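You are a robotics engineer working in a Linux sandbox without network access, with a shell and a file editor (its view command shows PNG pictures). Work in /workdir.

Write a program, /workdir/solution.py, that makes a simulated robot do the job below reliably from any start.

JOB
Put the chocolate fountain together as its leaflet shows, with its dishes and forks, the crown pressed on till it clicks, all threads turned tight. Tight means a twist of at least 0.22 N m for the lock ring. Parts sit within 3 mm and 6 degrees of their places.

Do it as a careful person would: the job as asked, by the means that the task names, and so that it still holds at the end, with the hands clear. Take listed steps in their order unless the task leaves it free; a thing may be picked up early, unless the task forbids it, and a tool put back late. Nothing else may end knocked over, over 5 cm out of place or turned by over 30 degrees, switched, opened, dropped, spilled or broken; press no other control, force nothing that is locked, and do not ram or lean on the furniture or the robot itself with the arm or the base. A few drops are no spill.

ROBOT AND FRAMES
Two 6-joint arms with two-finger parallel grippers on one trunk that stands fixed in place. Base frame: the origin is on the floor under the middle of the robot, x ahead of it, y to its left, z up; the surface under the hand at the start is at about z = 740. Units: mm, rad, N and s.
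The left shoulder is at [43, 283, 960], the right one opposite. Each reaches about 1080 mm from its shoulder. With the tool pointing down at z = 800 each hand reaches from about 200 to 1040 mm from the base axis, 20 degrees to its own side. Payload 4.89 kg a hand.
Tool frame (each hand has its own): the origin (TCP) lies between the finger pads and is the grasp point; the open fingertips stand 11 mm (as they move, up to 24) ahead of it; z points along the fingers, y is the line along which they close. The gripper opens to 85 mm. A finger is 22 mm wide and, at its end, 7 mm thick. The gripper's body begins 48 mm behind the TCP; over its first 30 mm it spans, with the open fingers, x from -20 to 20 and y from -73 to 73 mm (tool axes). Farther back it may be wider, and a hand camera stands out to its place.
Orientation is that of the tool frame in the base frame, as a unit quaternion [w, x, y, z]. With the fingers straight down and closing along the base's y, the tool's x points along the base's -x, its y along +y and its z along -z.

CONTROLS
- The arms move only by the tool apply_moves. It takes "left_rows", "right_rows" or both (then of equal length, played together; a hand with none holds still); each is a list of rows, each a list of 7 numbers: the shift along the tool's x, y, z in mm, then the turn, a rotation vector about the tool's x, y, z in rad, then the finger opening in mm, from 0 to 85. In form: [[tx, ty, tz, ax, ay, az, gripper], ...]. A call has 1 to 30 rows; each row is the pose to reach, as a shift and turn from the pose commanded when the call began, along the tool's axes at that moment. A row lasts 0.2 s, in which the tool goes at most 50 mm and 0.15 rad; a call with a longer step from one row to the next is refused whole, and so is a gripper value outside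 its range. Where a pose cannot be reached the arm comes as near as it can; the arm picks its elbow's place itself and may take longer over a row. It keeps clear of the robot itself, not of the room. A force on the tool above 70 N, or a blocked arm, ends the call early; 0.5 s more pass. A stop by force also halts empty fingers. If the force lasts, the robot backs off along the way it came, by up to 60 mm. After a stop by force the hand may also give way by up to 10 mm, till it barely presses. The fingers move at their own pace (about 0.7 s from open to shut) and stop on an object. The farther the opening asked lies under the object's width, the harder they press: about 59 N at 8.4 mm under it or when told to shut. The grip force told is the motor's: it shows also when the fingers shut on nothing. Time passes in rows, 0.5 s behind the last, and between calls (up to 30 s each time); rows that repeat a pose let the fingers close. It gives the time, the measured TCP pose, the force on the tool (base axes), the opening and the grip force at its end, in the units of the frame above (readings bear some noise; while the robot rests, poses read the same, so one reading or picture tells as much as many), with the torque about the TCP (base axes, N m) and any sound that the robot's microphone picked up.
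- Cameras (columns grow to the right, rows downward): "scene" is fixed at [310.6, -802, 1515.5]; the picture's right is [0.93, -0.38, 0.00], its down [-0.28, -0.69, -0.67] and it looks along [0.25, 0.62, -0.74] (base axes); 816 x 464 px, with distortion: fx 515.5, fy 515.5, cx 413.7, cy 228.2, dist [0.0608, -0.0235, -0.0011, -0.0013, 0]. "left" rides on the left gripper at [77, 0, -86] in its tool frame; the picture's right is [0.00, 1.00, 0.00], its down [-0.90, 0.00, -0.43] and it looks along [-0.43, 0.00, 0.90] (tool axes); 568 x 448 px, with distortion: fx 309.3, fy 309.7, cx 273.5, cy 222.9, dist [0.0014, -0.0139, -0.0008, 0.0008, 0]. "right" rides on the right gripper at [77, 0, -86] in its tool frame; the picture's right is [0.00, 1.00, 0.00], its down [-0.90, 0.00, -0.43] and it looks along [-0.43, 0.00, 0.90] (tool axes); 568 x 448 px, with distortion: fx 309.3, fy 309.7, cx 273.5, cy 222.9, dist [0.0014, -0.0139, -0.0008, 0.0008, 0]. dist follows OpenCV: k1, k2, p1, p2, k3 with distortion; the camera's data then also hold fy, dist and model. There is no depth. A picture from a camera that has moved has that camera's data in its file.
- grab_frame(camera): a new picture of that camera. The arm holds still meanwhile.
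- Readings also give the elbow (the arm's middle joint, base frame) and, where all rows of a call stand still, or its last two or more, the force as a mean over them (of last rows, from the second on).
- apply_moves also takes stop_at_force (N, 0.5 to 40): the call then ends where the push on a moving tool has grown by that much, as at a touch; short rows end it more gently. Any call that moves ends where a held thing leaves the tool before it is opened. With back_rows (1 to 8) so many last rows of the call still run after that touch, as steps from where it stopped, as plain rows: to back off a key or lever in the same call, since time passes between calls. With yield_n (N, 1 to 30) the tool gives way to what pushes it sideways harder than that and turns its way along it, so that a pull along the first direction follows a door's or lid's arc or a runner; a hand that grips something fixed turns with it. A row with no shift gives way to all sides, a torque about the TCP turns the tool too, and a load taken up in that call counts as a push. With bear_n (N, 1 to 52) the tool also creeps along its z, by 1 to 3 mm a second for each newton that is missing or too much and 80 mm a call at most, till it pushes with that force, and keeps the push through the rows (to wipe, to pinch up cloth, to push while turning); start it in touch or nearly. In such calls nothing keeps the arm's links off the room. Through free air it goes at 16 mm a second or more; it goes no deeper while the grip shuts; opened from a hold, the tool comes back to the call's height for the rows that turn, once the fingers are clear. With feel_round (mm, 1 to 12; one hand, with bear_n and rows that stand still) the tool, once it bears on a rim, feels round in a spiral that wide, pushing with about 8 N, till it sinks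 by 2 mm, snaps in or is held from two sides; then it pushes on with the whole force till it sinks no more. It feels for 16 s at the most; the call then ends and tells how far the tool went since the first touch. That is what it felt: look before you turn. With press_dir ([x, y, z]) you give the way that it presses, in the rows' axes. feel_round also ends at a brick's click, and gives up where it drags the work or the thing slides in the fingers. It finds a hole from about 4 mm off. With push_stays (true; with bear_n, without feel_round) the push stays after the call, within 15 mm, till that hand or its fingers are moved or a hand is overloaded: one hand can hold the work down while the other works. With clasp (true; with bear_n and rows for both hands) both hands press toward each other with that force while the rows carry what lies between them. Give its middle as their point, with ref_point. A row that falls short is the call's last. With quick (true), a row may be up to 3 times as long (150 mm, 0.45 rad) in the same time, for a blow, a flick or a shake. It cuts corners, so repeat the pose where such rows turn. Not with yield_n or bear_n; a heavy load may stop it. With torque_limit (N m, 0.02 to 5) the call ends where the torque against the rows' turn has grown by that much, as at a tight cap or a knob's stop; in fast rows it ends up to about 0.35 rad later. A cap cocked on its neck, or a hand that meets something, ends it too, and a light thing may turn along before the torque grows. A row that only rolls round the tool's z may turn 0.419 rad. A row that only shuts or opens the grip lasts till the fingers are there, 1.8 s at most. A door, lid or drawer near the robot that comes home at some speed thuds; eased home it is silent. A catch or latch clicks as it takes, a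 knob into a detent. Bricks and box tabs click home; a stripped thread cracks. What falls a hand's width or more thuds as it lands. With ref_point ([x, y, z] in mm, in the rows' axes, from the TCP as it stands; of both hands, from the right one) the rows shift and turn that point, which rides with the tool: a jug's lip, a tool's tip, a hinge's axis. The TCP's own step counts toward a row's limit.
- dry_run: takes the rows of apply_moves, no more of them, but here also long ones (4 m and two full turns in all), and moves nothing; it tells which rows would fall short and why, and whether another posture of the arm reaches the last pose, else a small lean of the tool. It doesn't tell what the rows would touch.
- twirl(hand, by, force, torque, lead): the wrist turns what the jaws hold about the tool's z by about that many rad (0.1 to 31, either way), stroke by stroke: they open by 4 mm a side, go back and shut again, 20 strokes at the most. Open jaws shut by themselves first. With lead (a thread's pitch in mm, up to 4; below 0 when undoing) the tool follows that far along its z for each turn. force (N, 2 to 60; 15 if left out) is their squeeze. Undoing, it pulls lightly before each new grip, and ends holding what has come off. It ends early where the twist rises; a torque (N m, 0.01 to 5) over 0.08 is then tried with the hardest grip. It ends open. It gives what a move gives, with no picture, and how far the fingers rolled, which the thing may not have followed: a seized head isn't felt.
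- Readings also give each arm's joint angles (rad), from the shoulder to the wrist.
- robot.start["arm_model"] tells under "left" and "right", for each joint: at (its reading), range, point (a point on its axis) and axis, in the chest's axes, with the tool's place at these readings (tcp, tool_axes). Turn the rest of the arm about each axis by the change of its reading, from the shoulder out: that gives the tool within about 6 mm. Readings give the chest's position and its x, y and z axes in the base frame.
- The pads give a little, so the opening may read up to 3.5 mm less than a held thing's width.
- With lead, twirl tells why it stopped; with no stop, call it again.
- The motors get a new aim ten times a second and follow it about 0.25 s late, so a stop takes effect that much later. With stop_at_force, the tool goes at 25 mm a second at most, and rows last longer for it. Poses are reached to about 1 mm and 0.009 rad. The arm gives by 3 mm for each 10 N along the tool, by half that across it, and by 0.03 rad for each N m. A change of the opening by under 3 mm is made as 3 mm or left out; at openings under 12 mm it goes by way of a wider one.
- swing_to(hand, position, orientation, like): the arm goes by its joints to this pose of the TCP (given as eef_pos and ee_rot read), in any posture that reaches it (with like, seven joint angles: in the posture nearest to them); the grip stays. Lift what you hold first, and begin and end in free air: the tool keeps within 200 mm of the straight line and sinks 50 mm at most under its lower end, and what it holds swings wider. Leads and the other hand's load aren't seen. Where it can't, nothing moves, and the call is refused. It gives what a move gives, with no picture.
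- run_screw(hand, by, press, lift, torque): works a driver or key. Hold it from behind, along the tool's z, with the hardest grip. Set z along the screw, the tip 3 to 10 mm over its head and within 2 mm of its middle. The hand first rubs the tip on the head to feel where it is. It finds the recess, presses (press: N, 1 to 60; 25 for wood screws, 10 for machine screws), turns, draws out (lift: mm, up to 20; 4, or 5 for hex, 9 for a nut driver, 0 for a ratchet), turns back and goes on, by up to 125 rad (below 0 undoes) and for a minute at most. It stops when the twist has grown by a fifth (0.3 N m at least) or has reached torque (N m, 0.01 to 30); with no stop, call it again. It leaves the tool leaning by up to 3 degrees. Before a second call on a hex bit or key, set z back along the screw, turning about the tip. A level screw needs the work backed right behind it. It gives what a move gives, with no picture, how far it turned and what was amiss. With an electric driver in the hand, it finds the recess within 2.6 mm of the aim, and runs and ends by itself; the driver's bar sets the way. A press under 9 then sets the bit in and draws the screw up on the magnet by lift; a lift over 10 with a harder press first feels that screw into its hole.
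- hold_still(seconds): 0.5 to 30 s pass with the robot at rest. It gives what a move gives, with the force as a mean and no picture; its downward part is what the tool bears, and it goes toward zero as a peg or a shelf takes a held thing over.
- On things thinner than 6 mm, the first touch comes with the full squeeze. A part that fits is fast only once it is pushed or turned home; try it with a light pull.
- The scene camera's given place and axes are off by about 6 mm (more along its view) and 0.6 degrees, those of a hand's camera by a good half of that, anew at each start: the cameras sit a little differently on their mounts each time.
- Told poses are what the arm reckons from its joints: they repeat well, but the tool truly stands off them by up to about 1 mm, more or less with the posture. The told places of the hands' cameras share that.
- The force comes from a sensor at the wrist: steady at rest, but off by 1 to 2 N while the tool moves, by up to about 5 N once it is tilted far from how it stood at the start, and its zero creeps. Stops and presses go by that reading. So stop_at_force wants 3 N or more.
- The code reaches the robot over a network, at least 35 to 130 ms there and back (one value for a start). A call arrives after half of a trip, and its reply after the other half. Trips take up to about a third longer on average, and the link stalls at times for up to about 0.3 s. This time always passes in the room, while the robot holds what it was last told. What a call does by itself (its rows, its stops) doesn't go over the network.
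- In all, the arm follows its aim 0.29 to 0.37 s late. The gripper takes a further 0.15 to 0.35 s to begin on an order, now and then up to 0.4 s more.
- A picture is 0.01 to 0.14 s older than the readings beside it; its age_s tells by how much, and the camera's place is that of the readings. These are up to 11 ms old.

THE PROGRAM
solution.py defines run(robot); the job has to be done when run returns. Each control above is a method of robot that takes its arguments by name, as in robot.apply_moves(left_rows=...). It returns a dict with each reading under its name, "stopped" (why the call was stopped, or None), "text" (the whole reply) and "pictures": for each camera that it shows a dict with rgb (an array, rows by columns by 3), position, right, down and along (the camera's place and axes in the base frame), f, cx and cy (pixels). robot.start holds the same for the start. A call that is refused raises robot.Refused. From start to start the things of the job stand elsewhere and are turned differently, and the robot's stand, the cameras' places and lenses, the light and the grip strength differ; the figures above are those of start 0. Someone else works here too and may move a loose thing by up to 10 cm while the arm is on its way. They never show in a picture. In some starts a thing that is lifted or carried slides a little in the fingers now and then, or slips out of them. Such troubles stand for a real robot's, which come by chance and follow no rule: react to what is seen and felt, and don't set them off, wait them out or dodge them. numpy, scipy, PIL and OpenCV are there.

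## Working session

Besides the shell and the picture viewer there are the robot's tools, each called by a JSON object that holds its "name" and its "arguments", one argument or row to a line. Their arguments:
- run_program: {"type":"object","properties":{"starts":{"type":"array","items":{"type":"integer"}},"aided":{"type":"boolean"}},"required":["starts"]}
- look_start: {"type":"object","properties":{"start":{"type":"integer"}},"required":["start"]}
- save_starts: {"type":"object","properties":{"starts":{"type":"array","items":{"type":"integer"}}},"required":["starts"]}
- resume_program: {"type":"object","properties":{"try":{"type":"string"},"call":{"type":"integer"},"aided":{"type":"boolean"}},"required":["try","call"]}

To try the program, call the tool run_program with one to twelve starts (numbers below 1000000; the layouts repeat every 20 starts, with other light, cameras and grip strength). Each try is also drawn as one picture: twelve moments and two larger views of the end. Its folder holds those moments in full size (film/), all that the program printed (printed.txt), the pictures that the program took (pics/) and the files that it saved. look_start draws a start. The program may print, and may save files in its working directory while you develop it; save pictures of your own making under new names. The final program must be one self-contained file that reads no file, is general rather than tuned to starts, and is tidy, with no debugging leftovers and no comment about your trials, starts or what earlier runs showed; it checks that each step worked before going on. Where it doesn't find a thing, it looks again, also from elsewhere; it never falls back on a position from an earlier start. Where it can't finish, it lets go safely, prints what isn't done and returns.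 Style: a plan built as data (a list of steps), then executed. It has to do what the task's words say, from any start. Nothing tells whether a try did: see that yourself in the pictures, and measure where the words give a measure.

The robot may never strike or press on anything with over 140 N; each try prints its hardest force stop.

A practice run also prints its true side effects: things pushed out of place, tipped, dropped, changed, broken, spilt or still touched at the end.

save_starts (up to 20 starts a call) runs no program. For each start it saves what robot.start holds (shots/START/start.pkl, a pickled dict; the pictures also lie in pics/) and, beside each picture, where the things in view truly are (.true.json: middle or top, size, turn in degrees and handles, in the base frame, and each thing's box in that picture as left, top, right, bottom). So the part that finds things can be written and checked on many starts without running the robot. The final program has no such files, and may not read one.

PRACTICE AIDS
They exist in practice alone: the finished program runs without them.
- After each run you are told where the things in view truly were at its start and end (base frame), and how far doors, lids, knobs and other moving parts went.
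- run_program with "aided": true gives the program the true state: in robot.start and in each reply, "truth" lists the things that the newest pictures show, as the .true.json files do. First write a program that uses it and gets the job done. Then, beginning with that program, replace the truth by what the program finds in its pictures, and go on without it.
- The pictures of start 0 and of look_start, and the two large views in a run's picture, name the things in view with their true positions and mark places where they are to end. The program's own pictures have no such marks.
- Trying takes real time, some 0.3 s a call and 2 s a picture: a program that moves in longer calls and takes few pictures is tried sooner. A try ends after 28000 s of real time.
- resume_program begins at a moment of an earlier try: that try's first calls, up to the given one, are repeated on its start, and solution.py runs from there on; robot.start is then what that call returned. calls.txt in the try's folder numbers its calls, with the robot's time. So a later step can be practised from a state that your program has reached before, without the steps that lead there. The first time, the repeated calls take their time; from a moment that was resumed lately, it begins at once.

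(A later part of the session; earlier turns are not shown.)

{"name": "run_program", "arguments": {
  "starts": [380,381,382,383,384,385,386,387,388,389]
}}

```text
start 380: the program ran to its end; ended at 730 s after 262 calls; force stops 0; side effects: none; picture: runs/039_start380/film.png
truly, at the start (base frame, mm): fountain base middle [692.0, -38.0, 794.0], turned -91.0 degrees; dip dish middle [480.0, -485.0, 757.0], turned 146.0 degrees; dip dish middle [726.0, -498.0, 757.0], turned -70.0 degrees; steel basin middle [527.0, 193.0, 756.0], turned 168.0 degrees; plastic auger middle [839.0, -20.0, 797.0], turned -87.0 degrees; steel tower middle [925.0, 140.0, 806.0], turned -6.0 degrees; large tier middle [771.0, 222.0, 757.0], turned -125.0 degrees; medium tier middle [817.0, -230.0, 756.0], turned -99.0 degrees; small tier middle [794.0, -342.0, 755.0], turned -80.0 degrees; dipping fork middle [543.0, -260.0, 746.0], turned 162.0 degrees; dipping fork middle [618.0, -311.0, 746.0], turned -165.0 degrees; dipping fork middle [679.0, -242.0, 746.0], turned 180.0 degrees; dipping fork middle [721.0, -263.0, 746.0], turned -176.0 degrees; lock ring middle [414.0, -137.0, 747.0], turned -124.0 degrees; fountain crown middle [841.0, -463.0, 752.0], turned 30.0 degrees; candle cup middle [578.0, 333.0, 753.0], turned 0.0 degrees
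truly, at the end (base frame, mm): fountain base middle [692.0, -39.0, 794.0], turned -91.0 degrees; dip dish middle [626.0, 46.0, 773.0], turned 130.0 degrees; dip dish middle [622.0, -120.0, 773.0], turned -25.0 degrees; steel basin middle [691.0, -39.0, 818.0], turned 150.0 degrees; plastic auger middle [692.0, -39.0, 891.0], turned -87.0 degrees; steel tower middle [692.0, -39.0, 885.0], turned -21.0 degrees; large tier middle [692.0, -38.0, 858.0], turned -155.0 degrees; medium tier middle [691.0, -39.0, 889.0], turned -100.0 degrees; small tier middle [692.0, -39.0, 918.0], turned -65.0 degrees; dipping fork middle [732.0, 55.0, 834.0], turned -35.0 degrees; dipping fork middle [774.0, 54.0, 834.0], turned -32.0 degrees; dipping fork middle [727.0, -133.0, 834.0], turned 28.0 degrees; dipping fork middle [769.0, -134.0, 834.0], turned 18.0 degrees; lock ring middle [692.0, -39.0, 812.0], turned -136.0 degrees; fountain crown middle [692.0, -39.0, 953.0], turned 30.0 degrees
done: find the base and the parts
done: dish 1 into its well
done: dish 2 into its well
done: basin over the boss
done: lock ring onto the boss
done: lock ring turned tight
done: auger onto the drive pin
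done: tower over the auger
done: large tier onto the tower
done: medium tier onto the tower
done: small tier onto the tower
done: crown onto the tower
done: crown pressed till it clicks
done: fork 1 into its holder
done: fork 2 into its holder
done: fork 3 into its holder
done: fork 4 into its holder
done: all looked over
done: hands clear

start 381: the program ran to its end; ended at 775 s after 280 calls; force stops 0; side effects: none; picture: runs/039_start381/film.png
truly, at the start (base frame, mm): fountain base middle [614.0, -16.0, 794.0], turned 170.0 degrees; dip dish middle [525.0, -447.0, 757.0], turned 37.0 degrees; dip dish middle [707.0, -503.0, 757.0], turned -37.0 degrees; steel basin middle [734.0, 208.0, 756.0], turned -84.0 degrees; plastic auger middle [902.0, 19.0, 797.0], turned -97.0 degrees; steel tower middle [809.0, -2.0, 806.0], turned 76.0 degrees; large tier middle [929.0, 214.0, 757.0], turned 120.0 degrees; medium tier middle [850.0, -212.0, 756.0], turned -99.0 degrees; small tier middle [1007.0, -446.0, 755.0], turned -85.0 degrees; dipping fork middle [588.0, -242.0, 746.0], turned 151.0 degrees; dipping fork middle [687.0, -262.0, 746.0], turned -174.0 degrees; dipping fork middle [725.0, -234.0, 746.0], turned -174.0 degrees; dipping fork middle [764.0, -259.0, 746.0], turned -173.0 degrees; lock ring middle [798.0, -469.0, 747.0], turned -113.0 degrees; fountain crown middle [683.0, -379.0, 752.0], turned 76.0 degrees; candle cup middle [628.0, 333.0, 753.0], turned 0.0 degrees
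truly, at the end (base frame, mm): fountain base middle [614.0, -16.0, 794.0], turned 170.0 degrees; dip dish middle [543.0, 65.0, 773.0], turned 7.0 degrees; dip dish middle [708.0, 37.0, 773.0], turned -7.0 degrees; steel basin middle [613.0, -15.0, 818.0], turned -79.0 degrees; plastic auger middle [614.0, -16.0, 891.0], turned -97.0 degrees; steel tower middle [614.0, -16.0, 885.0], turned 76.0 degrees; large tier middle [614.0, -16.0, 858.0], turned 120.0 degrees; medium tier middle [613.0, -17.0, 889.0], turned -99.0 degrees; small tier middle [614.0, -16.0, 918.0], turned -85.0 degrees; dipping fork middle [692.0, -111.0, 834.0], turned 30.0 degrees; dipping fork middle [507.0, -78.0, 834.0], turned -10.0 degrees; dipping fork middle [514.0, -37.0, 834.0], turned -56.0 degrees; dipping fork middle [700.0, -69.0, 834.0], turned -115.0 degrees; lock ring middle [614.0, -16.0, 812.0], turned -120.0 degrees; fountain crown middle [614.0, -16.0, 953.0], turned 76.0 degrees
done: find the base and the parts
done: dish 1 into its well
done: dish 2 into its well
done: basin over the boss
done: lock ring onto the boss
done: lock ring turned tight
done: auger onto the drive pin
done: tower over the auger
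done: large tier onto the tower
  the medium tier is not where it was
done: medium tier onto the tower
done: small tier onto the tower
done: crown onto the tower
done: crown pressed till it clicks
done: fork 1 into its holder
done: fork 2 into its holder
done: fork 3 into its holder
done: fork 4 into its holder
done: all looked over
done: hands clear

start 382: the program ran to its end; ended at 718 s after 259 calls; force stops 0; side effects: none; picture: runs/039_start382/film.png
truly, at the start (base frame, mm): fountain base middle [662.0, -92.0, 794.0], turned -179.0 degrees; dip dish middle [418.0, -312.0, 757.0], turned 161.0 degrees; dip dish middle [617.0, -576.0, 757.0], turned 40.0 degrees; steel basin middle [654.0, 155.0, 756.0], turned -81.0 degrees; plastic auger middle [809.0, 143.0, 797.0], turned -118.0 degrees; steel tower middle [784.0, 64.0, 806.0], turned -78.0 degrees; large tier middle [954.0, 102.0, 757.0], turned -87.0 degrees; medium tier middle [802.0, -291.0, 756.0], turned -78.0 degrees; small tier middle [886.0, -513.0, 755.0], turned 174.0 degrees; dipping fork middle [494.0, -280.0, 746.0], turned 170.0 degrees; dipping fork middle [571.0, -343.0, 746.0], turned -178.0 degrees; dipping fork middle [629.0, -284.0, 746.0], turned -171.0 degrees; dipping fork middle [683.0, -306.0, 746.0], turned 179.0 degrees; lock ring middle [710.0, -444.0, 747.0], turned 117.0 degrees; fountain crown middle [736.0, -570.0, 752.0], turned 22.0 degrees; candle cup middle [578.0, 283.0, 753.0], turned 0.0 degrees
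truly, at the end (base frame, mm): fountain base middle [662.0, -92.0, 794.0], turned -179.0 degrees; dip dish middle [579.0, -25.0, 773.0], turned 132.0 degrees; dip dish middle [744.0, -22.0, 773.0], turned 115.0 degrees; steel basin middle [662.0, -91.0, 818.0], turned -55.0 degrees; plastic auger middle [662.0, -92.0, 891.0], turned -118.0 degrees; steel tower middle [662.0, -92.0, 885.0], turned -78.0 degrees; large tier middle [661.0, -91.0, 858.0], turned -88.0 degrees; medium tier middle [662.0, -92.0, 889.0], turned -78.0 degrees; small tier middle [662.0, -92.0, 918.0], turned 175.0 degrees; dipping fork middle [756.0, -129.0, 834.0], turned -101.0 degrees; dipping fork middle [757.0, -171.0, 834.0], turned 31.0 degrees; dipping fork middle [568.0, -131.0, 834.0], turned -22.0 degrees; dipping fork middle [569.0, -173.0, 834.0], turned -17.0 degrees; fountain crown middle [662.0, -92.0, 953.0], turned 23.0 degrees
done: find the base and the parts
done: dish 1 into its well
done: dish 2 into its well
done: basin over the boss
done: lock ring onto the boss
done: lock ring turned tight
done: auger onto the drive pin
done: tower over the auger
done: large tier onto the tower
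done: medium tier onto the tower
done: small tier onto the tower
done: crown onto the tower
done: crown pressed till it clicks
done: fork 1 into its holder
done: fork 2 into its holder
done: fork 3 into its holder
done: fork 4 into its holder
done: all looked over
done: hands clear

start 383: the program ran to its end; ended at 783 s after 276 calls; force stops 0; side effects: none; picture: runs/039_start383/film.png
truly, at the start (base frame, mm): fountain base middle [662.0, -27.0, 794.0], turned 2.0 degrees; dip dish middle [583.0, -481.0, 757.0], turned 47.0 degrees; dip dish middle [758.0, -403.0, 757.0], turned -176.0 degrees; steel basin middle [586.0, 196.0, 756.0], turned -66.0 degrees; plastic auger middle [891.0, 101.0, 797.0], turned -85.0 degrees; steel tower middle [857.0, -36.0, 806.0], turned -149.0 degrees; large tier middle [884.0, 229.0, 757.0], turned 171.0 degrees; medium tier middle [869.0, -181.0, 756.0], turned -90.0 degrees; small tier middle [855.0, -342.0, 755.0], turned -173.0 degrees; dipping fork middle [619.0, -285.0, 746.0], turned -180.0 degrees; dipping fork middle [684.0, -278.0, 746.0], turned -173.0 degrees; dipping fork middle [728.0, -252.0, 746.0], turned -178.0 degrees; dipping fork middle [777.0, -251.0, 746.0], turned 173.0 degrees; lock ring middle [501.0, -232.0, 747.0], turned 170.0 degrees; fountain crown middle [896.0, -452.0, 752.0], turned -154.0 degrees; short red candle middle [696.0, 366.0, 771.0], turned -90.0 degrees
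truly, at the end (base frame, mm): fountain base middle [662.0, -28.0, 794.0], turned 1.0 degrees; dip dish middle [747.0, -94.0, 773.0], turned 3.0 degrees; dip dish middle [580.0, -98.0, 773.0], turned -132.0 degrees; steel basin middle [661.0, -27.0, 818.0], turned -60.0 degrees; plastic auger middle [661.0, -27.0, 891.0], turned -85.0 degrees; steel tower middle [662.0, -27.0, 885.0], turned -149.0 degrees; large tier middle [661.0, -27.0, 858.0], turned 171.0 degrees; medium tier middle [661.0, -26.0, 889.0], turned -90.0 degrees; small tier middle [662.0, -27.0, 918.0], turned -173.0 degrees; dipping fork middle [566.0, 51.0, 834.0], turned -1.0 degrees; dipping fork middle [566.0, 8.0, 834.0], turned 36.0 degrees; dipping fork middle [755.0, 12.0, 834.0], turned 120.0 degrees; dipping fork middle [753.0, 55.0, 834.0], turned -53.0 degrees; lock ring middle [662.0, -28.0, 812.0], turned 128.0 degrees; fountain crown middle [662.0, -27.0, 953.0], turned -152.0 degrees
done: find the base and the parts
done: dish 1 into its well
done: dish 2 into its well
done: basin over the boss
  the lock ring is not where it was
done: lock ring onto the boss
done: lock ring turned tight
done: auger onto the drive pin
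done: tower over the auger
done: large tier onto the tower
done: medium tier onto the tower
done: small tier onto the tower
done: crown onto the tower
done: crown pressed till it clicks
done: fork 1 into its holder
done: fork 2 into its holder
done: fork 3 into its holder
done: fork 4 into its holder
done: all looked over
done: hands clear

start 384: the program ran to its end; ended at 1412 s after 521 calls; force stops 0; side effects: none; picture: runs/039_start384/film.png
truly, at the start (base frame, mm): fountain base middle [594.0, 63.0, 794.0], turned -177.0 degrees; dip dish middle [473.0, -414.0, 757.0], turned 176.0 degrees; dip dish middle [759.0, -300.0, 757.0], turned -96.0 degrees; steel basin middle [534.0, 308.0, 756.0], turned -5.0 degrees; plastic auger middle [802.0, 170.0, 797.0], turned -85.0 degrees; steel tower middle [880.0, 262.0, 806.0], turned -176.0 degrees; large tier middle [767.0, 319.0, 757.0], turned -107.0 degrees; medium tier middle [759.0, -188.0, 756.0], turned -76.0 degrees; small tier middle [608.0, -320.0, 755.0], turned -165.0 degrees; dipping fork middle [523.0, -127.0, 746.0], turned 173.0 degrees; dipping fork middle [574.0, -177.0, 746.0], turned 172.0 degrees; dipping fork middle [629.0, -177.0, 746.0], turned 175.0 degrees; dipping fork middle [673.0, -184.0, 746.0], turned -178.0 degrees; lock ring middle [805.0, -376.0, 747.0], turned -1.0 degrees; fountain crown middle [951.0, -291.0, 752.0], turned -168.0 degrees; short red candle middle [596.0, 466.0, 771.0], turned -90.0 degrees
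truly, at the end (base frame, mm): fountain base middle [594.0, 63.0, 794.0], turned -177.0 degrees; dip dish middle [507.0, 126.0, 773.0], turned 177.0 degrees; dip dish middle [673.0, 135.0, 773.0], turned -65.0 degrees; steel basin middle [594.0, 62.0, 818.0], turned 4.0 degrees; plastic auger middle [594.0, 63.0, 891.0], turned -85.0 degrees; steel tower middle [593.0, 63.0, 885.0], turned -175.0 degrees; large tier middle [593.0, 63.0, 858.0], turned -106.0 degrees; medium tier middle [593.0, 63.0, 889.0], turned -76.0 degrees; small tier middle [594.0, 63.0, 918.0], turned -165.0 degrees; dipping fork middle [670.0, 324.0, 746.0], turned -37.0 degrees; dipping fork middle [691.0, -12.0, 834.0], turned 36.0 degrees; dipping fork middle [629.0, -177.0, 746.0], turned 175.0 degrees; dipping fork middle [673.0, -184.0, 746.0], turned -178.0 degrees; lock ring middle [594.0, 63.0, 812.0], turned -14.0 degrees; fountain crown middle [593.0, 63.0, 953.0], turned -169.0 degrees
done: find the base and the parts
done: dish 1 into its well
  the dish is not where it was
done: dish 2 into its well
done: basin over the boss
done: lock ring onto the boss
done: lock ring turned tight
done: auger onto the drive pin
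done: tower over the auger
done: large tier onto the tower
done: medium tier onto the tower
done: small tier onto the tower
done: crown onto the tower
done: crown pressed till it clicks
done: fork 1 into its holder
  the fork does not go onto its seat
  the fork does not go onto its seat
  the fork does not go onto its seat
  the fork does not go onto its seat
  the fork does not go onto its seat
  the fork does not go onto its seat
  the fork does not go onto its seat
  the fork does not go onto its seat
  the fork does not go onto its seat
  the fork does not go onto its seat
Stopped: the fork does not go onto its seat. Not done: fork 2 into its holder; fork 3 into its holder; fork 4 into its holder; all looked over

start 385: the program ran to its end; ended at 848 s after 309 calls; force stops 0; side effects: none; picture: runs/039_start385/film.png
truly, at the start (base frame, mm): fountain base middle [538.0, 107.0, 794.0], turned -3.0 degrees; dip dish middle [378.0, -95.0, 757.0], turned -126.0 degrees; dip dish middle [740.0, -406.0, 757.0], turned 141.0 degrees; steel basin middle [732.0, 342.0, 756.0], turned -172.0 degrees; plastic auger middle [816.0, 166.0, 797.0], turned -69.0 degrees; steel tower middle [728.0, 92.0, 806.0], turned 65.0 degrees; large tier middle [959.0, 310.0, 757.0], turned -114.0 degrees; medium tier middle [812.0, -24.0, 756.0], turned -104.0 degrees; small tier middle [817.0, -152.0, 755.0], turned -129.0 degrees; dipping fork middle [485.0, -151.0, 746.0], turned 143.0 degrees; dipping fork middle [612.0, -185.0, 746.0], turned -162.0 degrees; dipping fork middle [681.0, -129.0, 746.0], turned -173.0 degrees; dipping fork middle [733.0, -173.0, 746.0], turned -176.0 degrees; lock ring middle [1008.0, -327.0, 747.0], turned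 -178.0 degrees; fountain crown middle [527.0, -364.0, 752.0], turned -138.0 degrees; short red candle middle [646.0, 466.0, 771.0], turned -90.0 degrees
truly, at the end (base frame, mm): fountain base middle [538.0, 107.0, 794.0], turned -3.0 degrees; dip dish middle [452.0, 43.0, 773.0], turned -137.0 degrees; dip dish middle [618.0, 35.0, 773.0], turned 126.0 degrees; steel basin middle [537.0, 106.0, 818.0], turned -167.0 degrees; steel tower middle [538.0, 107.0, 885.0], turned 60.0 degrees; large tier middle [538.0, 107.0, 858.0], turned -112.0 degrees; medium tier middle [538.0, 108.0, 889.0], turned -45.0 degrees; small tier middle [537.0, 107.0, 918.0], turned -129.0 degrees; dipping fork middle [634.0, 140.0, 834.0], turned 113.0 degrees; dipping fork middle [447.0, 191.0, 834.0], turned 46.0 degrees; dipping fork middle [635.0, 183.0, 834.0], turned 110.0 degrees; dipping fork middle [445.0, 149.0, 834.0], turned 32.0 degrees; lock ring middle [538.0, 107.0, 812.0], turned 136.0 degrees; fountain crown middle [538.0, 107.0, 953.0], turned -139.0 degrees
done: find the base and the parts
  the dish slipped out of the fingers
done: dish 1 into its well
done: dish 2 into its well
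done: basin over the boss
  the lock ring is not where it was
done: lock ring onto the boss
done: lock ring turned tight
done: auger onto the drive pin
done: tower over the auger
done: large tier onto the tower
done: medium tier onto the tower
done: small tier onto the tower
done: crown onto the tower
done: crown pressed till it clicks
done: fork 1 into its holder
done: fork 2 into its holder
done: fork 3 into its holder
  the fork does not go onto its seat
  the fork slipped out of the fingers
done: fork 4 into its holder
done: all looked over
done: hands clear

start 386: the program ran to its end; ended at 743 s after 284 calls; force stops 0; side effects: none; picture: runs/039_start386/film.png
truly, at the start (base frame, mm): fountain base middle [645.0, -91.0, 794.0], turned -91.0 degrees; dip dish middle [381.0, -376.0, 757.0], turned 56.0 degrees; dip dish middle [376.0, -199.0, 757.0], turned 176.0 degrees; steel basin middle [419.0, 62.0, 756.0], turned 63.0 degrees; plastic auger middle [813.0, 93.0, 797.0], turned -103.0 degrees; steel tower middle [742.0, 98.0, 806.0], turned 88.0 degrees; large tier middle [861.0, 209.0, 757.0], turned -101.0 degrees; medium tier middle [759.0, -378.0, 756.0], turned 27.0 degrees; small tier middle [877.0, -534.0, 755.0], turned -82.0 degrees; dipping fork middle [464.0, -225.0, 746.0], turned -158.0 degrees; dipping fork middle [530.0, -345.0, 746.0], turned 172.0 degrees; dipping fork middle [603.0, -339.0, 746.0], turned -150.0 degrees; dipping fork middle [669.0, -300.0, 746.0], turned -175.0 degrees; lock ring middle [529.0, -569.0, 747.0], turned 94.0 degrees; fountain crown middle [662.0, -502.0, 752.0], turned 67.0 degrees; short red candle middle [596.0, 316.0, 771.0], turned -90.0 degrees
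truly, at the end (base frame, mm): fountain base middle [645.0, -91.0, 794.0], turned -91.0 degrees; dip dish middle [575.0, -173.0, 773.0], turned 101.0 degrees; dip dish middle [579.0, -7.0, 773.0], turned 116.0 degrees; steel basin middle [645.0, -91.0, 818.0], turned 47.0 degrees; plastic auger middle [645.0, -91.0, 891.0], turned -103.0 degrees; steel tower middle [645.0, -91.0, 885.0], turned 88.0 degrees; large tier middle [644.0, -91.0, 858.0], turned -103.0 degrees; medium tier middle [645.0, -92.0, 889.0], turned 87.0 degrees; small tier middle [644.0, -91.0, 918.0], turned -83.0 degrees; dipping fork middle [727.0, 1.0, 834.0], turned -24.0 degrees; dipping fork middle [685.0, 2.0, 834.0], turned -24.0 degrees; dipping fork middle [722.0, -187.0, 834.0], turned 29.0 degrees; dipping fork middle [681.0, -186.0, 834.0], turned 33.0 degrees; fountain crown middle [645.0, -91.0, 953.0], turned 66.0 degrees
done: find the base and the parts
done: dish 1 into its well
done: dish 2 into its well
  the basin is not where it was
done: basin over the boss
done: lock ring onto the boss
done: lock ring turned tight
done: auger onto the drive pin
done: tower over the auger
done: large tier onto the tower
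done: medium tier onto the tower
  the small tier slipped out of the fingers
done: small tier onto the tower
done: crown onto the tower
done: crown pressed till it clicks
done: fork 1 into its holder
done: fork 2 into its holder
done: fork 3 into its holder
done: fork 4 into its holder
done: all looked over
done: hands clear

start 387: the program ran to its end; ended at 870 s after 323 calls; force stops 0; side effects: none; picture: runs/039_start387/film.png
truly, at the start (base frame, mm): fountain base middle [723.0, -35.0, 794.0], turned -93.0 degrees; dip dish middle [692.0, -452.0, 757.0], turned -11.0 degrees; dip dish middle [543.0, -184.0, 757.0], turned 56.0 degrees; steel basin middle [638.0, 198.0, 756.0], turned 14.0 degrees; plastic auger middle [897.0, 105.0, 797.0], turned -64.0 degrees; steel tower middle [1078.0, 97.0, 806.0], turned -23.0 degrees; large tier middle [841.0, 217.0, 757.0], turned -71.0 degrees; medium tier middle [910.0, -456.0, 756.0], turned -69.0 degrees; small tier middle [874.0, -327.0, 755.0], turned -166.0 degrees; dipping fork middle [628.0, -255.0, 746.0], turned 180.0 degrees; dipping fork middle [673.0, -292.0, 746.0], turned -173.0 degrees; dipping fork middle [735.0, -281.0, 746.0], turned -176.0 degrees; dipping fork middle [791.0, -249.0, 746.0], turned 179.0 degrees; lock ring middle [795.0, -515.0, 747.0], turned 103.0 degrees; fountain crown middle [565.0, -439.0, 752.0], turned -58.0 degrees; candle cup middle [628.0, 333.0, 753.0], turned 0.0 degrees
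truly, at the end (base frame, mm): fountain base middle [723.0, -35.0, 794.0], turned -93.0 degrees; dip dish middle [660.0, 50.0, 773.0], turned -36.0 degrees; dip dish middle [652.0, -114.0, 773.0], turned 71.0 degrees; steel basin middle [723.0, -35.0, 818.0], turned -1.0 degrees; plastic auger middle [724.0, -35.0, 891.0], turned -63.0 degrees; steel tower middle [724.0, -35.0, 885.0], turned -28.0 degrees; large tier middle [724.0, -35.0, 858.0], turned -75.0 degrees; medium tier middle [724.0, -35.0, 889.0], turned -66.0 degrees; small tier middle [724.0, -35.0, 918.0], turned -165.0 degrees; dipping fork middle [799.0, -133.0, 834.0], turned 29.0 degrees; dipping fork middle [808.0, 56.0, 834.0], turned -25.0 degrees; dipping fork middle [766.0, 58.0, 834.0], turned -27.0 degrees; dipping fork middle [757.0, -131.0, 834.0], turned 28.0 degrees; lock ring middle [723.0, -35.0, 812.0], turned 128.0 degrees; fountain crown middle [724.0, -35.0, 953.0], turned -58.0 degrees
done: find the base and the parts
done: dish 1 into its well
done: dish 2 into its well
done: basin over the boss
done: lock ring onto the boss
done: lock ring turned tight
done: auger onto the drive pin
done: tower over the auger
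done: large tier onto the tower
done: medium tier onto the tower
done: small tier onto the tower
done: crown onto the tower
done: crown pressed till it clicks
done: fork 1 into its holder
  the fork does not go onto its seat
  the fork does not go onto its seat
done: fork 2 into its holder
done: fork 3 into its holder
done: fork 4 into its holder
done: all looked over
done: hands clear

start 388: the program ran to its end; ended at 1037 s after 346 calls; force stops 0; side effects: none; picture: runs/039_start388/film.png
truly, at the start (base frame, mm): fountain base middle [733.0, -80.0, 794.0], turned -90.0 degrees; dip dish middle [686.0, -442.0, 757.0], turned 59.0 degrees; dip dish middle [630.0, -564.0, 757.0], turned -98.0 degrees; steel basin middle [661.0, 156.0, 756.0], turned -73.0 degrees; plastic auger middle [823.0, 75.0, 797.0], turned -54.0 degrees; steel tower middle [890.0, -72.0, 806.0], turned 176.0 degrees; large tier middle [957.0, 169.0, 757.0], turned 10.0 degrees; medium tier middle [874.0, -279.0, 756.0], turned -86.0 degrees; small tier middle [807.0, -438.0, 755.0], turned -99.0 degrees; dipping fork middle [595.0, -309.0, 746.0], turned -172.0 degrees; dipping fork middle [650.0, -286.0, 746.0], turned -178.0 degrees; dipping fork middle [697.0, -282.0, 746.0], turned -170.0 degrees; dipping fork middle [765.0, -298.0, 746.0], turned 156.0 degrees; lock ring middle [527.0, -285.0, 747.0], turned -9.0 degrees; fountain crown middle [903.0, -539.0, 752.0], turned 157.0 degrees; candle cup middle [628.0, 283.0, 753.0], turned 0.0 degrees
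truly, at the end (base frame, mm): fountain base middle [733.0, -80.0, 794.0], turned -90.0 degrees; dip dish middle [664.0, -163.0, 773.0], turned 105.0 degrees; dip dish middle [665.0, 4.0, 773.0], turned -98.0 degrees; steel basin middle [733.0, -80.0, 818.0], turned -87.0 degrees; plastic auger middle [733.0, -80.0, 891.0], turned -54.0 degrees; steel tower middle [733.0, -80.0, 885.0], turned 176.0 degrees; large tier middle [733.0, -79.0, 858.0], turned 10.0 degrees; medium tier middle [733.0, -80.0, 889.0], turned -82.0 degrees; small tier middle [733.0, -79.0, 918.0], turned -99.0 degrees; dipping fork middle [813.0, 14.0, 834.0], turned -23.0 degrees; dipping fork middle [771.0, 15.0, 834.0], turned -30.0 degrees; dipping fork middle [813.0, -174.0, 834.0], turned 24.0 degrees; dipping fork middle [771.0, -174.0, 834.0], turned 34.0 degrees; lock ring middle [733.0, -80.0, 812.0], turned -1.0 degrees; fountain crown middle [733.0, -80.0, 953.0], turned 156.0 degrees
done: find the base and the parts
done: dish 1 into its well
done: dish 2 into its well
  the basin is not where it was
  the basin slipped out of the fingers
done: basin over the boss
done: lock ring onto the boss
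done: lock ring turned tight
done: auger onto the drive pin
done: tower over the auger
done: large tier onto the tower
done: medium tier onto the tower
done: small tier onto the tower
done: crown onto the tower
done: crown pressed till it clicks
  the fork does not go onto its seat
  the fork does not go onto its seat
done: fork 1 into its holder
done: fork 2 into its holder
done: fork 3 into its holder
done: fork 4 into its holder
done: all looked over
done: hands clear

start 389: the program ran to its end; ended at 831 s after 297 calls; force stops 0; side effects: none; picture: runs/039_start389/film.png
truly, at the start (base frame, mm): fountain base middle [546.0, -140.0, 794.0], turned -86.0 degrees; dip dish middle [510.0, -556.0, 757.0], turned 120.0 degrees; dip dish middle [767.0, -589.0, 757.0], turned -46.0 degrees; steel basin middle [413.0, 99.0, 756.0], turned 170.0 degrees; plastic auger middle [731.0, -128.0, 797.0], turned -117.0 degrees; steel tower middle [669.0, 72.0, 806.0], turned 19.0 degrees; large tier middle [784.0, 131.0, 757.0], turned -106.0 degrees; medium tier middle [707.0, -339.0, 756.0], turned -92.0 degrees; small tier middle [724.0, -448.0, 755.0], turned -80.0 degrees; dipping fork middle [388.0, -353.0, 746.0], turned 158.0 degrees; dipping fork middle [494.0, -372.0, 746.0], turned -161.0 degrees; dipping fork middle [578.0, -354.0, 746.0], turned 172.0 degrees; dipping fork middle [634.0, -359.0, 746.0], turned -178.0 degrees; lock ring middle [615.0, -488.0, 747.0], turned 34.0 degrees; fountain crown middle [638.0, -609.0, 752.0], turned 58.0 degrees; short red candle middle [546.0, 266.0, 771.0], turned -90.0 degrees
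truly, at the end (base frame, mm): fountain base middle [464.0, -146.0, 794.0], turned -86.0 degrees; dip dish middle [402.0, -233.0, 773.0], turned 120.0 degrees; dip dish middle [391.0, -67.0, 773.0], turned -46.0 degrees; steel basin middle [465.0, -146.0, 818.0], turned 165.0 degrees; plastic auger middle [465.0, -146.0, 891.0], turned -118.0 degrees; steel tower middle [464.0, -146.0, 885.0], turned 18.0 degrees; large tier middle [465.0, -147.0, 858.0], turned -136.0 degrees; medium tier middle [464.0, -146.0, 889.0], turned -92.0 degrees; small tier middle [465.0, -146.0, 918.0], turned -81.0 degrees; dipping fork middle [508.0, -237.0, 834.0], turned 67.0 degrees; dipping fork middle [496.0, -49.0, 834.0], turned -27.0 degrees; dipping fork middle [550.0, -235.0, 834.0], turned 51.0 degrees; dipping fork middle [538.0, -46.0, 834.0], turned -15.0 degrees; lock ring middle [464.0, -146.0, 812.0], turned 23.0 degrees; fountain crown middle [464.0, -146.0, 953.0], turned 58.0 degrees
done: find the base and the parts
  the fountain is not where it was
done: dish 1 into its well
  the dish slipped out of the fingers
done: dish 2 into its well
done: basin over the boss
done: lock ring onto the boss
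done: lock ring turned tight
done: auger onto the drive pin
done: tower over the auger
done: large tier onto the tower
done: medium tier onto the tower
done: small tier onto the tower
done: crown onto the tower
done: crown pressed till it clicks
done: fork 1 into its holder
done: fork 2 into its holder
done: fork 3 into its holder
done: fork 4 into its holder
done: all looked over
done: hands clear
```

```bash
cd /workdir; cmp solution.py tmp/solution_final_036.py && echo same; ls runs/039_start384; ls runs/039_start384/pics | wc -l; ls runs/039_start384/pics | sed -n '120,150p' | tr '\n' ' '; cat rep.py; cat tmp/offjob.py; cat tmp/holes.py; cat py
```

```text
same
calls.txt
film
film.png
pics
printed.txt
solution.py
288
208_right.png 213_right.json 213_right.png 218_right.json 218_right.png 220_right.json 220_right.png 223_right.json 223_right.png 228_right.json 228_right.png 233_right.json 233_right.png 235_right.json 235_right.png 244_right.json 244_right.png 247_right.json 247_right.png 252_right.json 252_right.png 258_right.json 258_right.png 261_left.json 261_left.png 264_left.json 264_left.png 268_left.json 268_left.png 270_left.json 270_left.png # replay helpers: views and states of an earlier run
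from dev import *
import dev, pickle
KIND={p.name:p for p in PARTS}; KIND.update(base=BASE,leaflet=LEAFLET)
class Run:
    def __init__(s,d):
        s.d=glob.glob('/workdir/runs/*'+d)[-1] if not d.startswith('/') else d; s.log=pickle.load(open(s.d+'/log.pkl','rb'))
        s.files=[f for f in sorted(glob.glob(s.d+'/pics/*.png'),key=lambda f:int(os.path.basename(f).split('_')[0])) if '/000_' not in f]
    def view(s,n,late=True):
        e=s.log[n-1]; c=picture(s.files[n-1]); m=Mount(Pose(*e['tool']).inverse()@told_pose(c))
        m.pose=Pose(*([x for x in s.log if x['side']==e['side']][-1] if late else e)['mount']); v=View(c,e['width'],m); v.n=n; dev._D['truth']=e['truth']; return v
    def things(s,n): return [Thing(KIND[k],Pose(p,R)) for k,p,R in s.log[n-1]['things']]
    def held(s,n):
        h=s.log[n-1]['held']; return h and Thing(KIND[h[0]],Pose(h[1],h[2]))
from rep import *
import solution as S
def offjob(name, n=None):
    r=Run(name); start=pickle.load(open(glob.glob('/workdir/shots/*/start.pkl')[0],'rb'))
    class R: pass
    rb=R(); rb.start=start; rb.Refused=RuntimeError
    job=Job(rb); n=n or len(r.log)
    things=r.things(n)
    job.base=things[0]; job.leaflets=[t for t in things if t.shape is LEAFLET]
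    k=things.index(job.leaflets[0]); job.fitted={i:t for i,t in enumerate(things[1:k])}; job.loose=things[k+len(job.leaflets):]
    views=[r.view(i) for i in range(1,17)]
    job.corners[:,0]=find_front(views), min(t.pose.p[0] for t in job.leaflets)+195
    job.clutter=find_clutter(views, r.things(17), *job.corners); job.surveyed=True
    return r,job
def truthing(r,name,n=None):
    for e in r.log[::-1]:
        for t in e['truth'] or []:
            if t['name']==name: return t
from rep import *
import sys
from multiprocessing import Pool
def ortho(p): 
    u,_,vt=np.linalg.svd(p.R); return Pose(p.p,u@vt)
def one(d):
    try: r=Run(d)
    except Exception as e: return []
    if not r.log[-1]['truth']: return []
    out=[]
    ends=[t['centre'] for e in r.log[-12:] for t in e['truth'] or [] if t['name']=='dipping fork' and t['centre'][2]==834 and t['tilt']<2]
    if not ends: return []
    ends=np.array(ends)
    first=None
    for e in r.log:
        if not(e['held'] and e['held'][0]=='fork'): continue
        n=e['n']; v=r.view(n)
        T=r.things(n); k=[t.shape for t in T].index(LEAFLET); F=T[:k]
        for t in F: t.pose=ortho(t.pose)
        if first is None: first=F[0].pose
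        held=r.held(n); fork=Thing(FORK,v.tool@held.pose)
        holes=F[0].pose.outer([(*h,83) for h in HOLES]); i=length(holes-fork.pose.p).argmin()
        if length(holes[i]-fork.pose.p)>40: continue
        j=length(ends[:,:2]-holes[i,:2]).argmin(); true=ends[j,:2]
        if length(true-holes[i,:2])>8: continue
        tf=[t for t in e['truth'] if t['name']=='dipping fork' and length(t['centre']-fork.middle)<10]
        head=unit(v.tool.axis[:2]); ax=np.array([head,[-head[1],head[0]]])
        row={}
        spot=np.array([*HOLES[i],83.])
        row['first']=first.outer(spot)[:2]-true
        for name,spread,only in (('A',[2,2,0,0,0,.015],0),('Abase',[2,2,0,0,0,.015],1),('Z',[2,2,2,0,0,.015],0),('Zbase',[2,2,2,0,0,.015],1),('6',[2,2,2,.006,.006,.015],0),('6base',[2,2,2,.006,.006,.015],1)):
            G=[Thing(t.shape,t.pose) for t in F]
            fit(G[:1] if only else G,[v],spread,covers=[fork,*G])
            row[name]=G[0].pose.outer(spot)[:2]-true
        fe=(fork.middle-tf[0]['centre'])[:2] if tf and tf[0]['tilt']<2 else np.full(2,np.nan)
        row['forkraw']=fe
        if n<len(r.log) and r.log[n]['held']: 
            f2=Thing(FORK,v.tool@r.held(n+1).pose)
        class A: pass
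        a=A(); a.held=held; a.fountain=F
        import builtins,io,contextlib
        with contextlib.redirect_stdout(io.StringIO()):
            try: f2=Job.sight_load(a,a,v); row['forkfit']=(f2.middle-tf[0]['centre'])[:2] if tf and tf[0]['tilt']<2 else np.full(2,np.nan); row['tipmove']=(f2.pose.p-fork.pose.p)[:2]
            except Setback: row['forkfit']=row['tipmove']=np.full(2,np.nan)
        out.append((d[-12:],n,{k:ax@x for k,x in row.items()}))
    return out
if __name__=='__main__':
    ds=sorted(glob.glob('/workdir/runs/02[0-358]_*'))
    with Pool(os.cpu_count()) as p: R=sum(p.map(one,ds),[])
    pickle.dump(R,open('holes.pkl','wb')); print(len(R))
    for k in R[0][2]:
        a=np.array([r[2][k] for r in R]); print(k,'mean',np.nanmean(a,0),'std',np.nanstd(a,0),'max',np.nanmax(abs(a),0))
#!/bin/bash
PYTHONPATH=/workdir:$PYTHONPATH exec python3 "$@"
```

View /workdir/runs/039_start384/film.png

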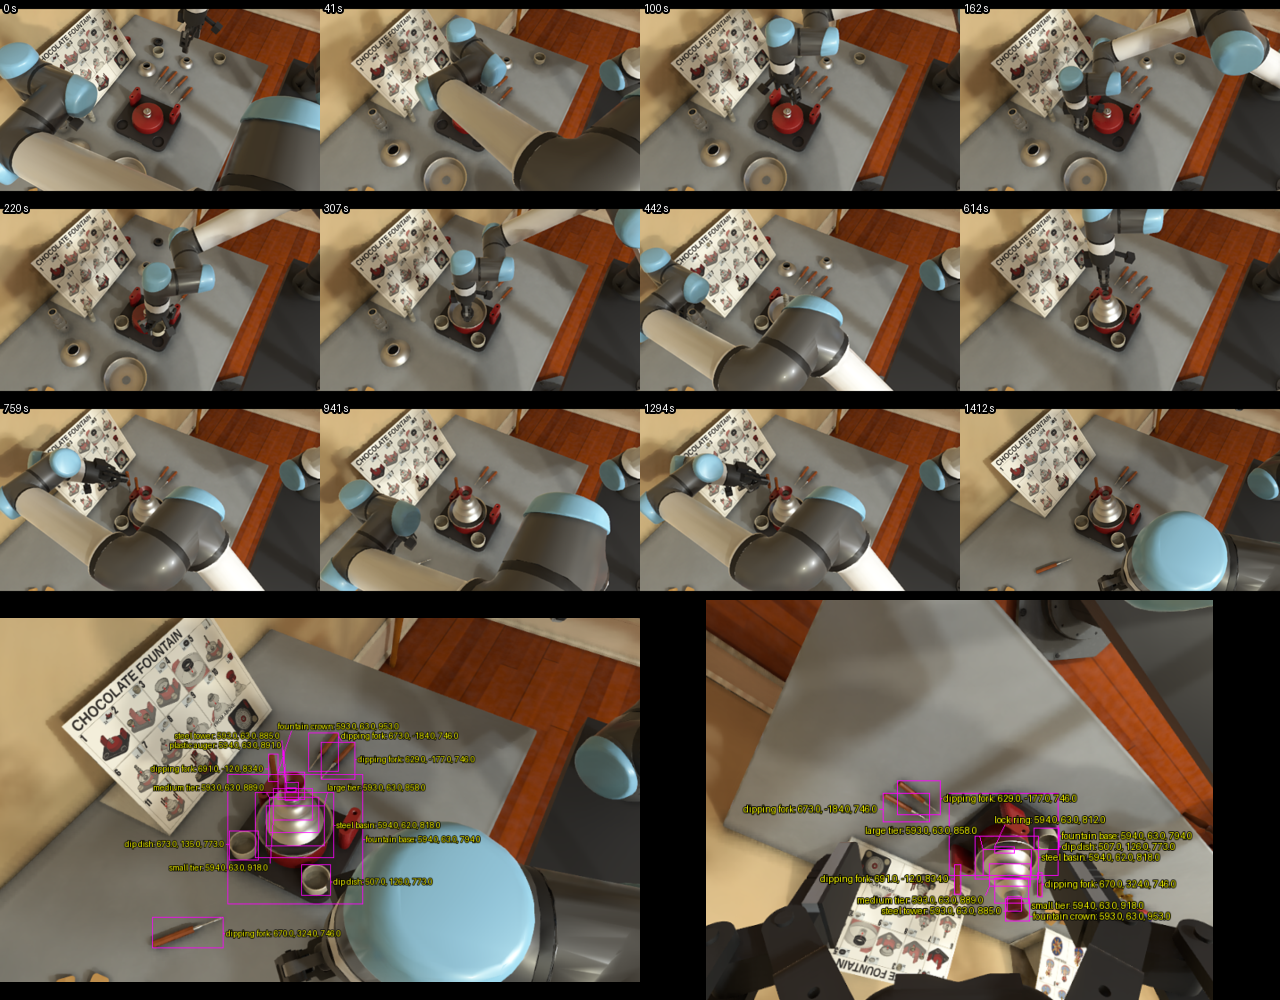

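```bash
cd /workdir && ls && cmp solution.py tmp/solution_final_036.py && wc -l solution.py src/*.py && cat runs/039_start384/printed.txt
```

```text
build.py
dev.py
devtail.py
dimfit.py
dims.py
droptail.py
ed.py
forktail.py
geo.py
lib0.py
lib1.py
mont.py
pics
py
rep.py
runs
shots
solution.py
src
start0
tmp
  1838 solution.py
   303 src/a_geometry.py
   103 src/b_shapes.py
   418 src/c_vision.py
   370 src/d_arm.py
   666 src/e_job.py
  3698 total
done: find the base and the parts
done: dish 1 into its well
  the dish is not where it was
done: dish 2 into its well
done: basin over the boss
done: lock ring onto the boss
done: lock ring turned tight
done: auger onto the drive pin
done: tower over the auger
done: large tier onto the tower
done: medium tier onto the tower
done: small tier onto the tower
done: crown onto the tower
done: crown pressed till it clicks
done: fork 1 into its holder
  the fork does not go onto its seat
  the fork does not go onto its seat
  the fork does not go onto its seat
  the fork does not go onto its seat
  the fork does not go onto its seat
  the fork does not go onto its seat
  the fork does not go onto its seat
  the fork does not go onto its seat
  the fork does not go onto its seat
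  the fork does not go onto its seat
Stopped: the fork does not go onto its seat. Not done: fork 2 into its holder; fork 3 into its holder; fork 4 into its holder; all looked over
```

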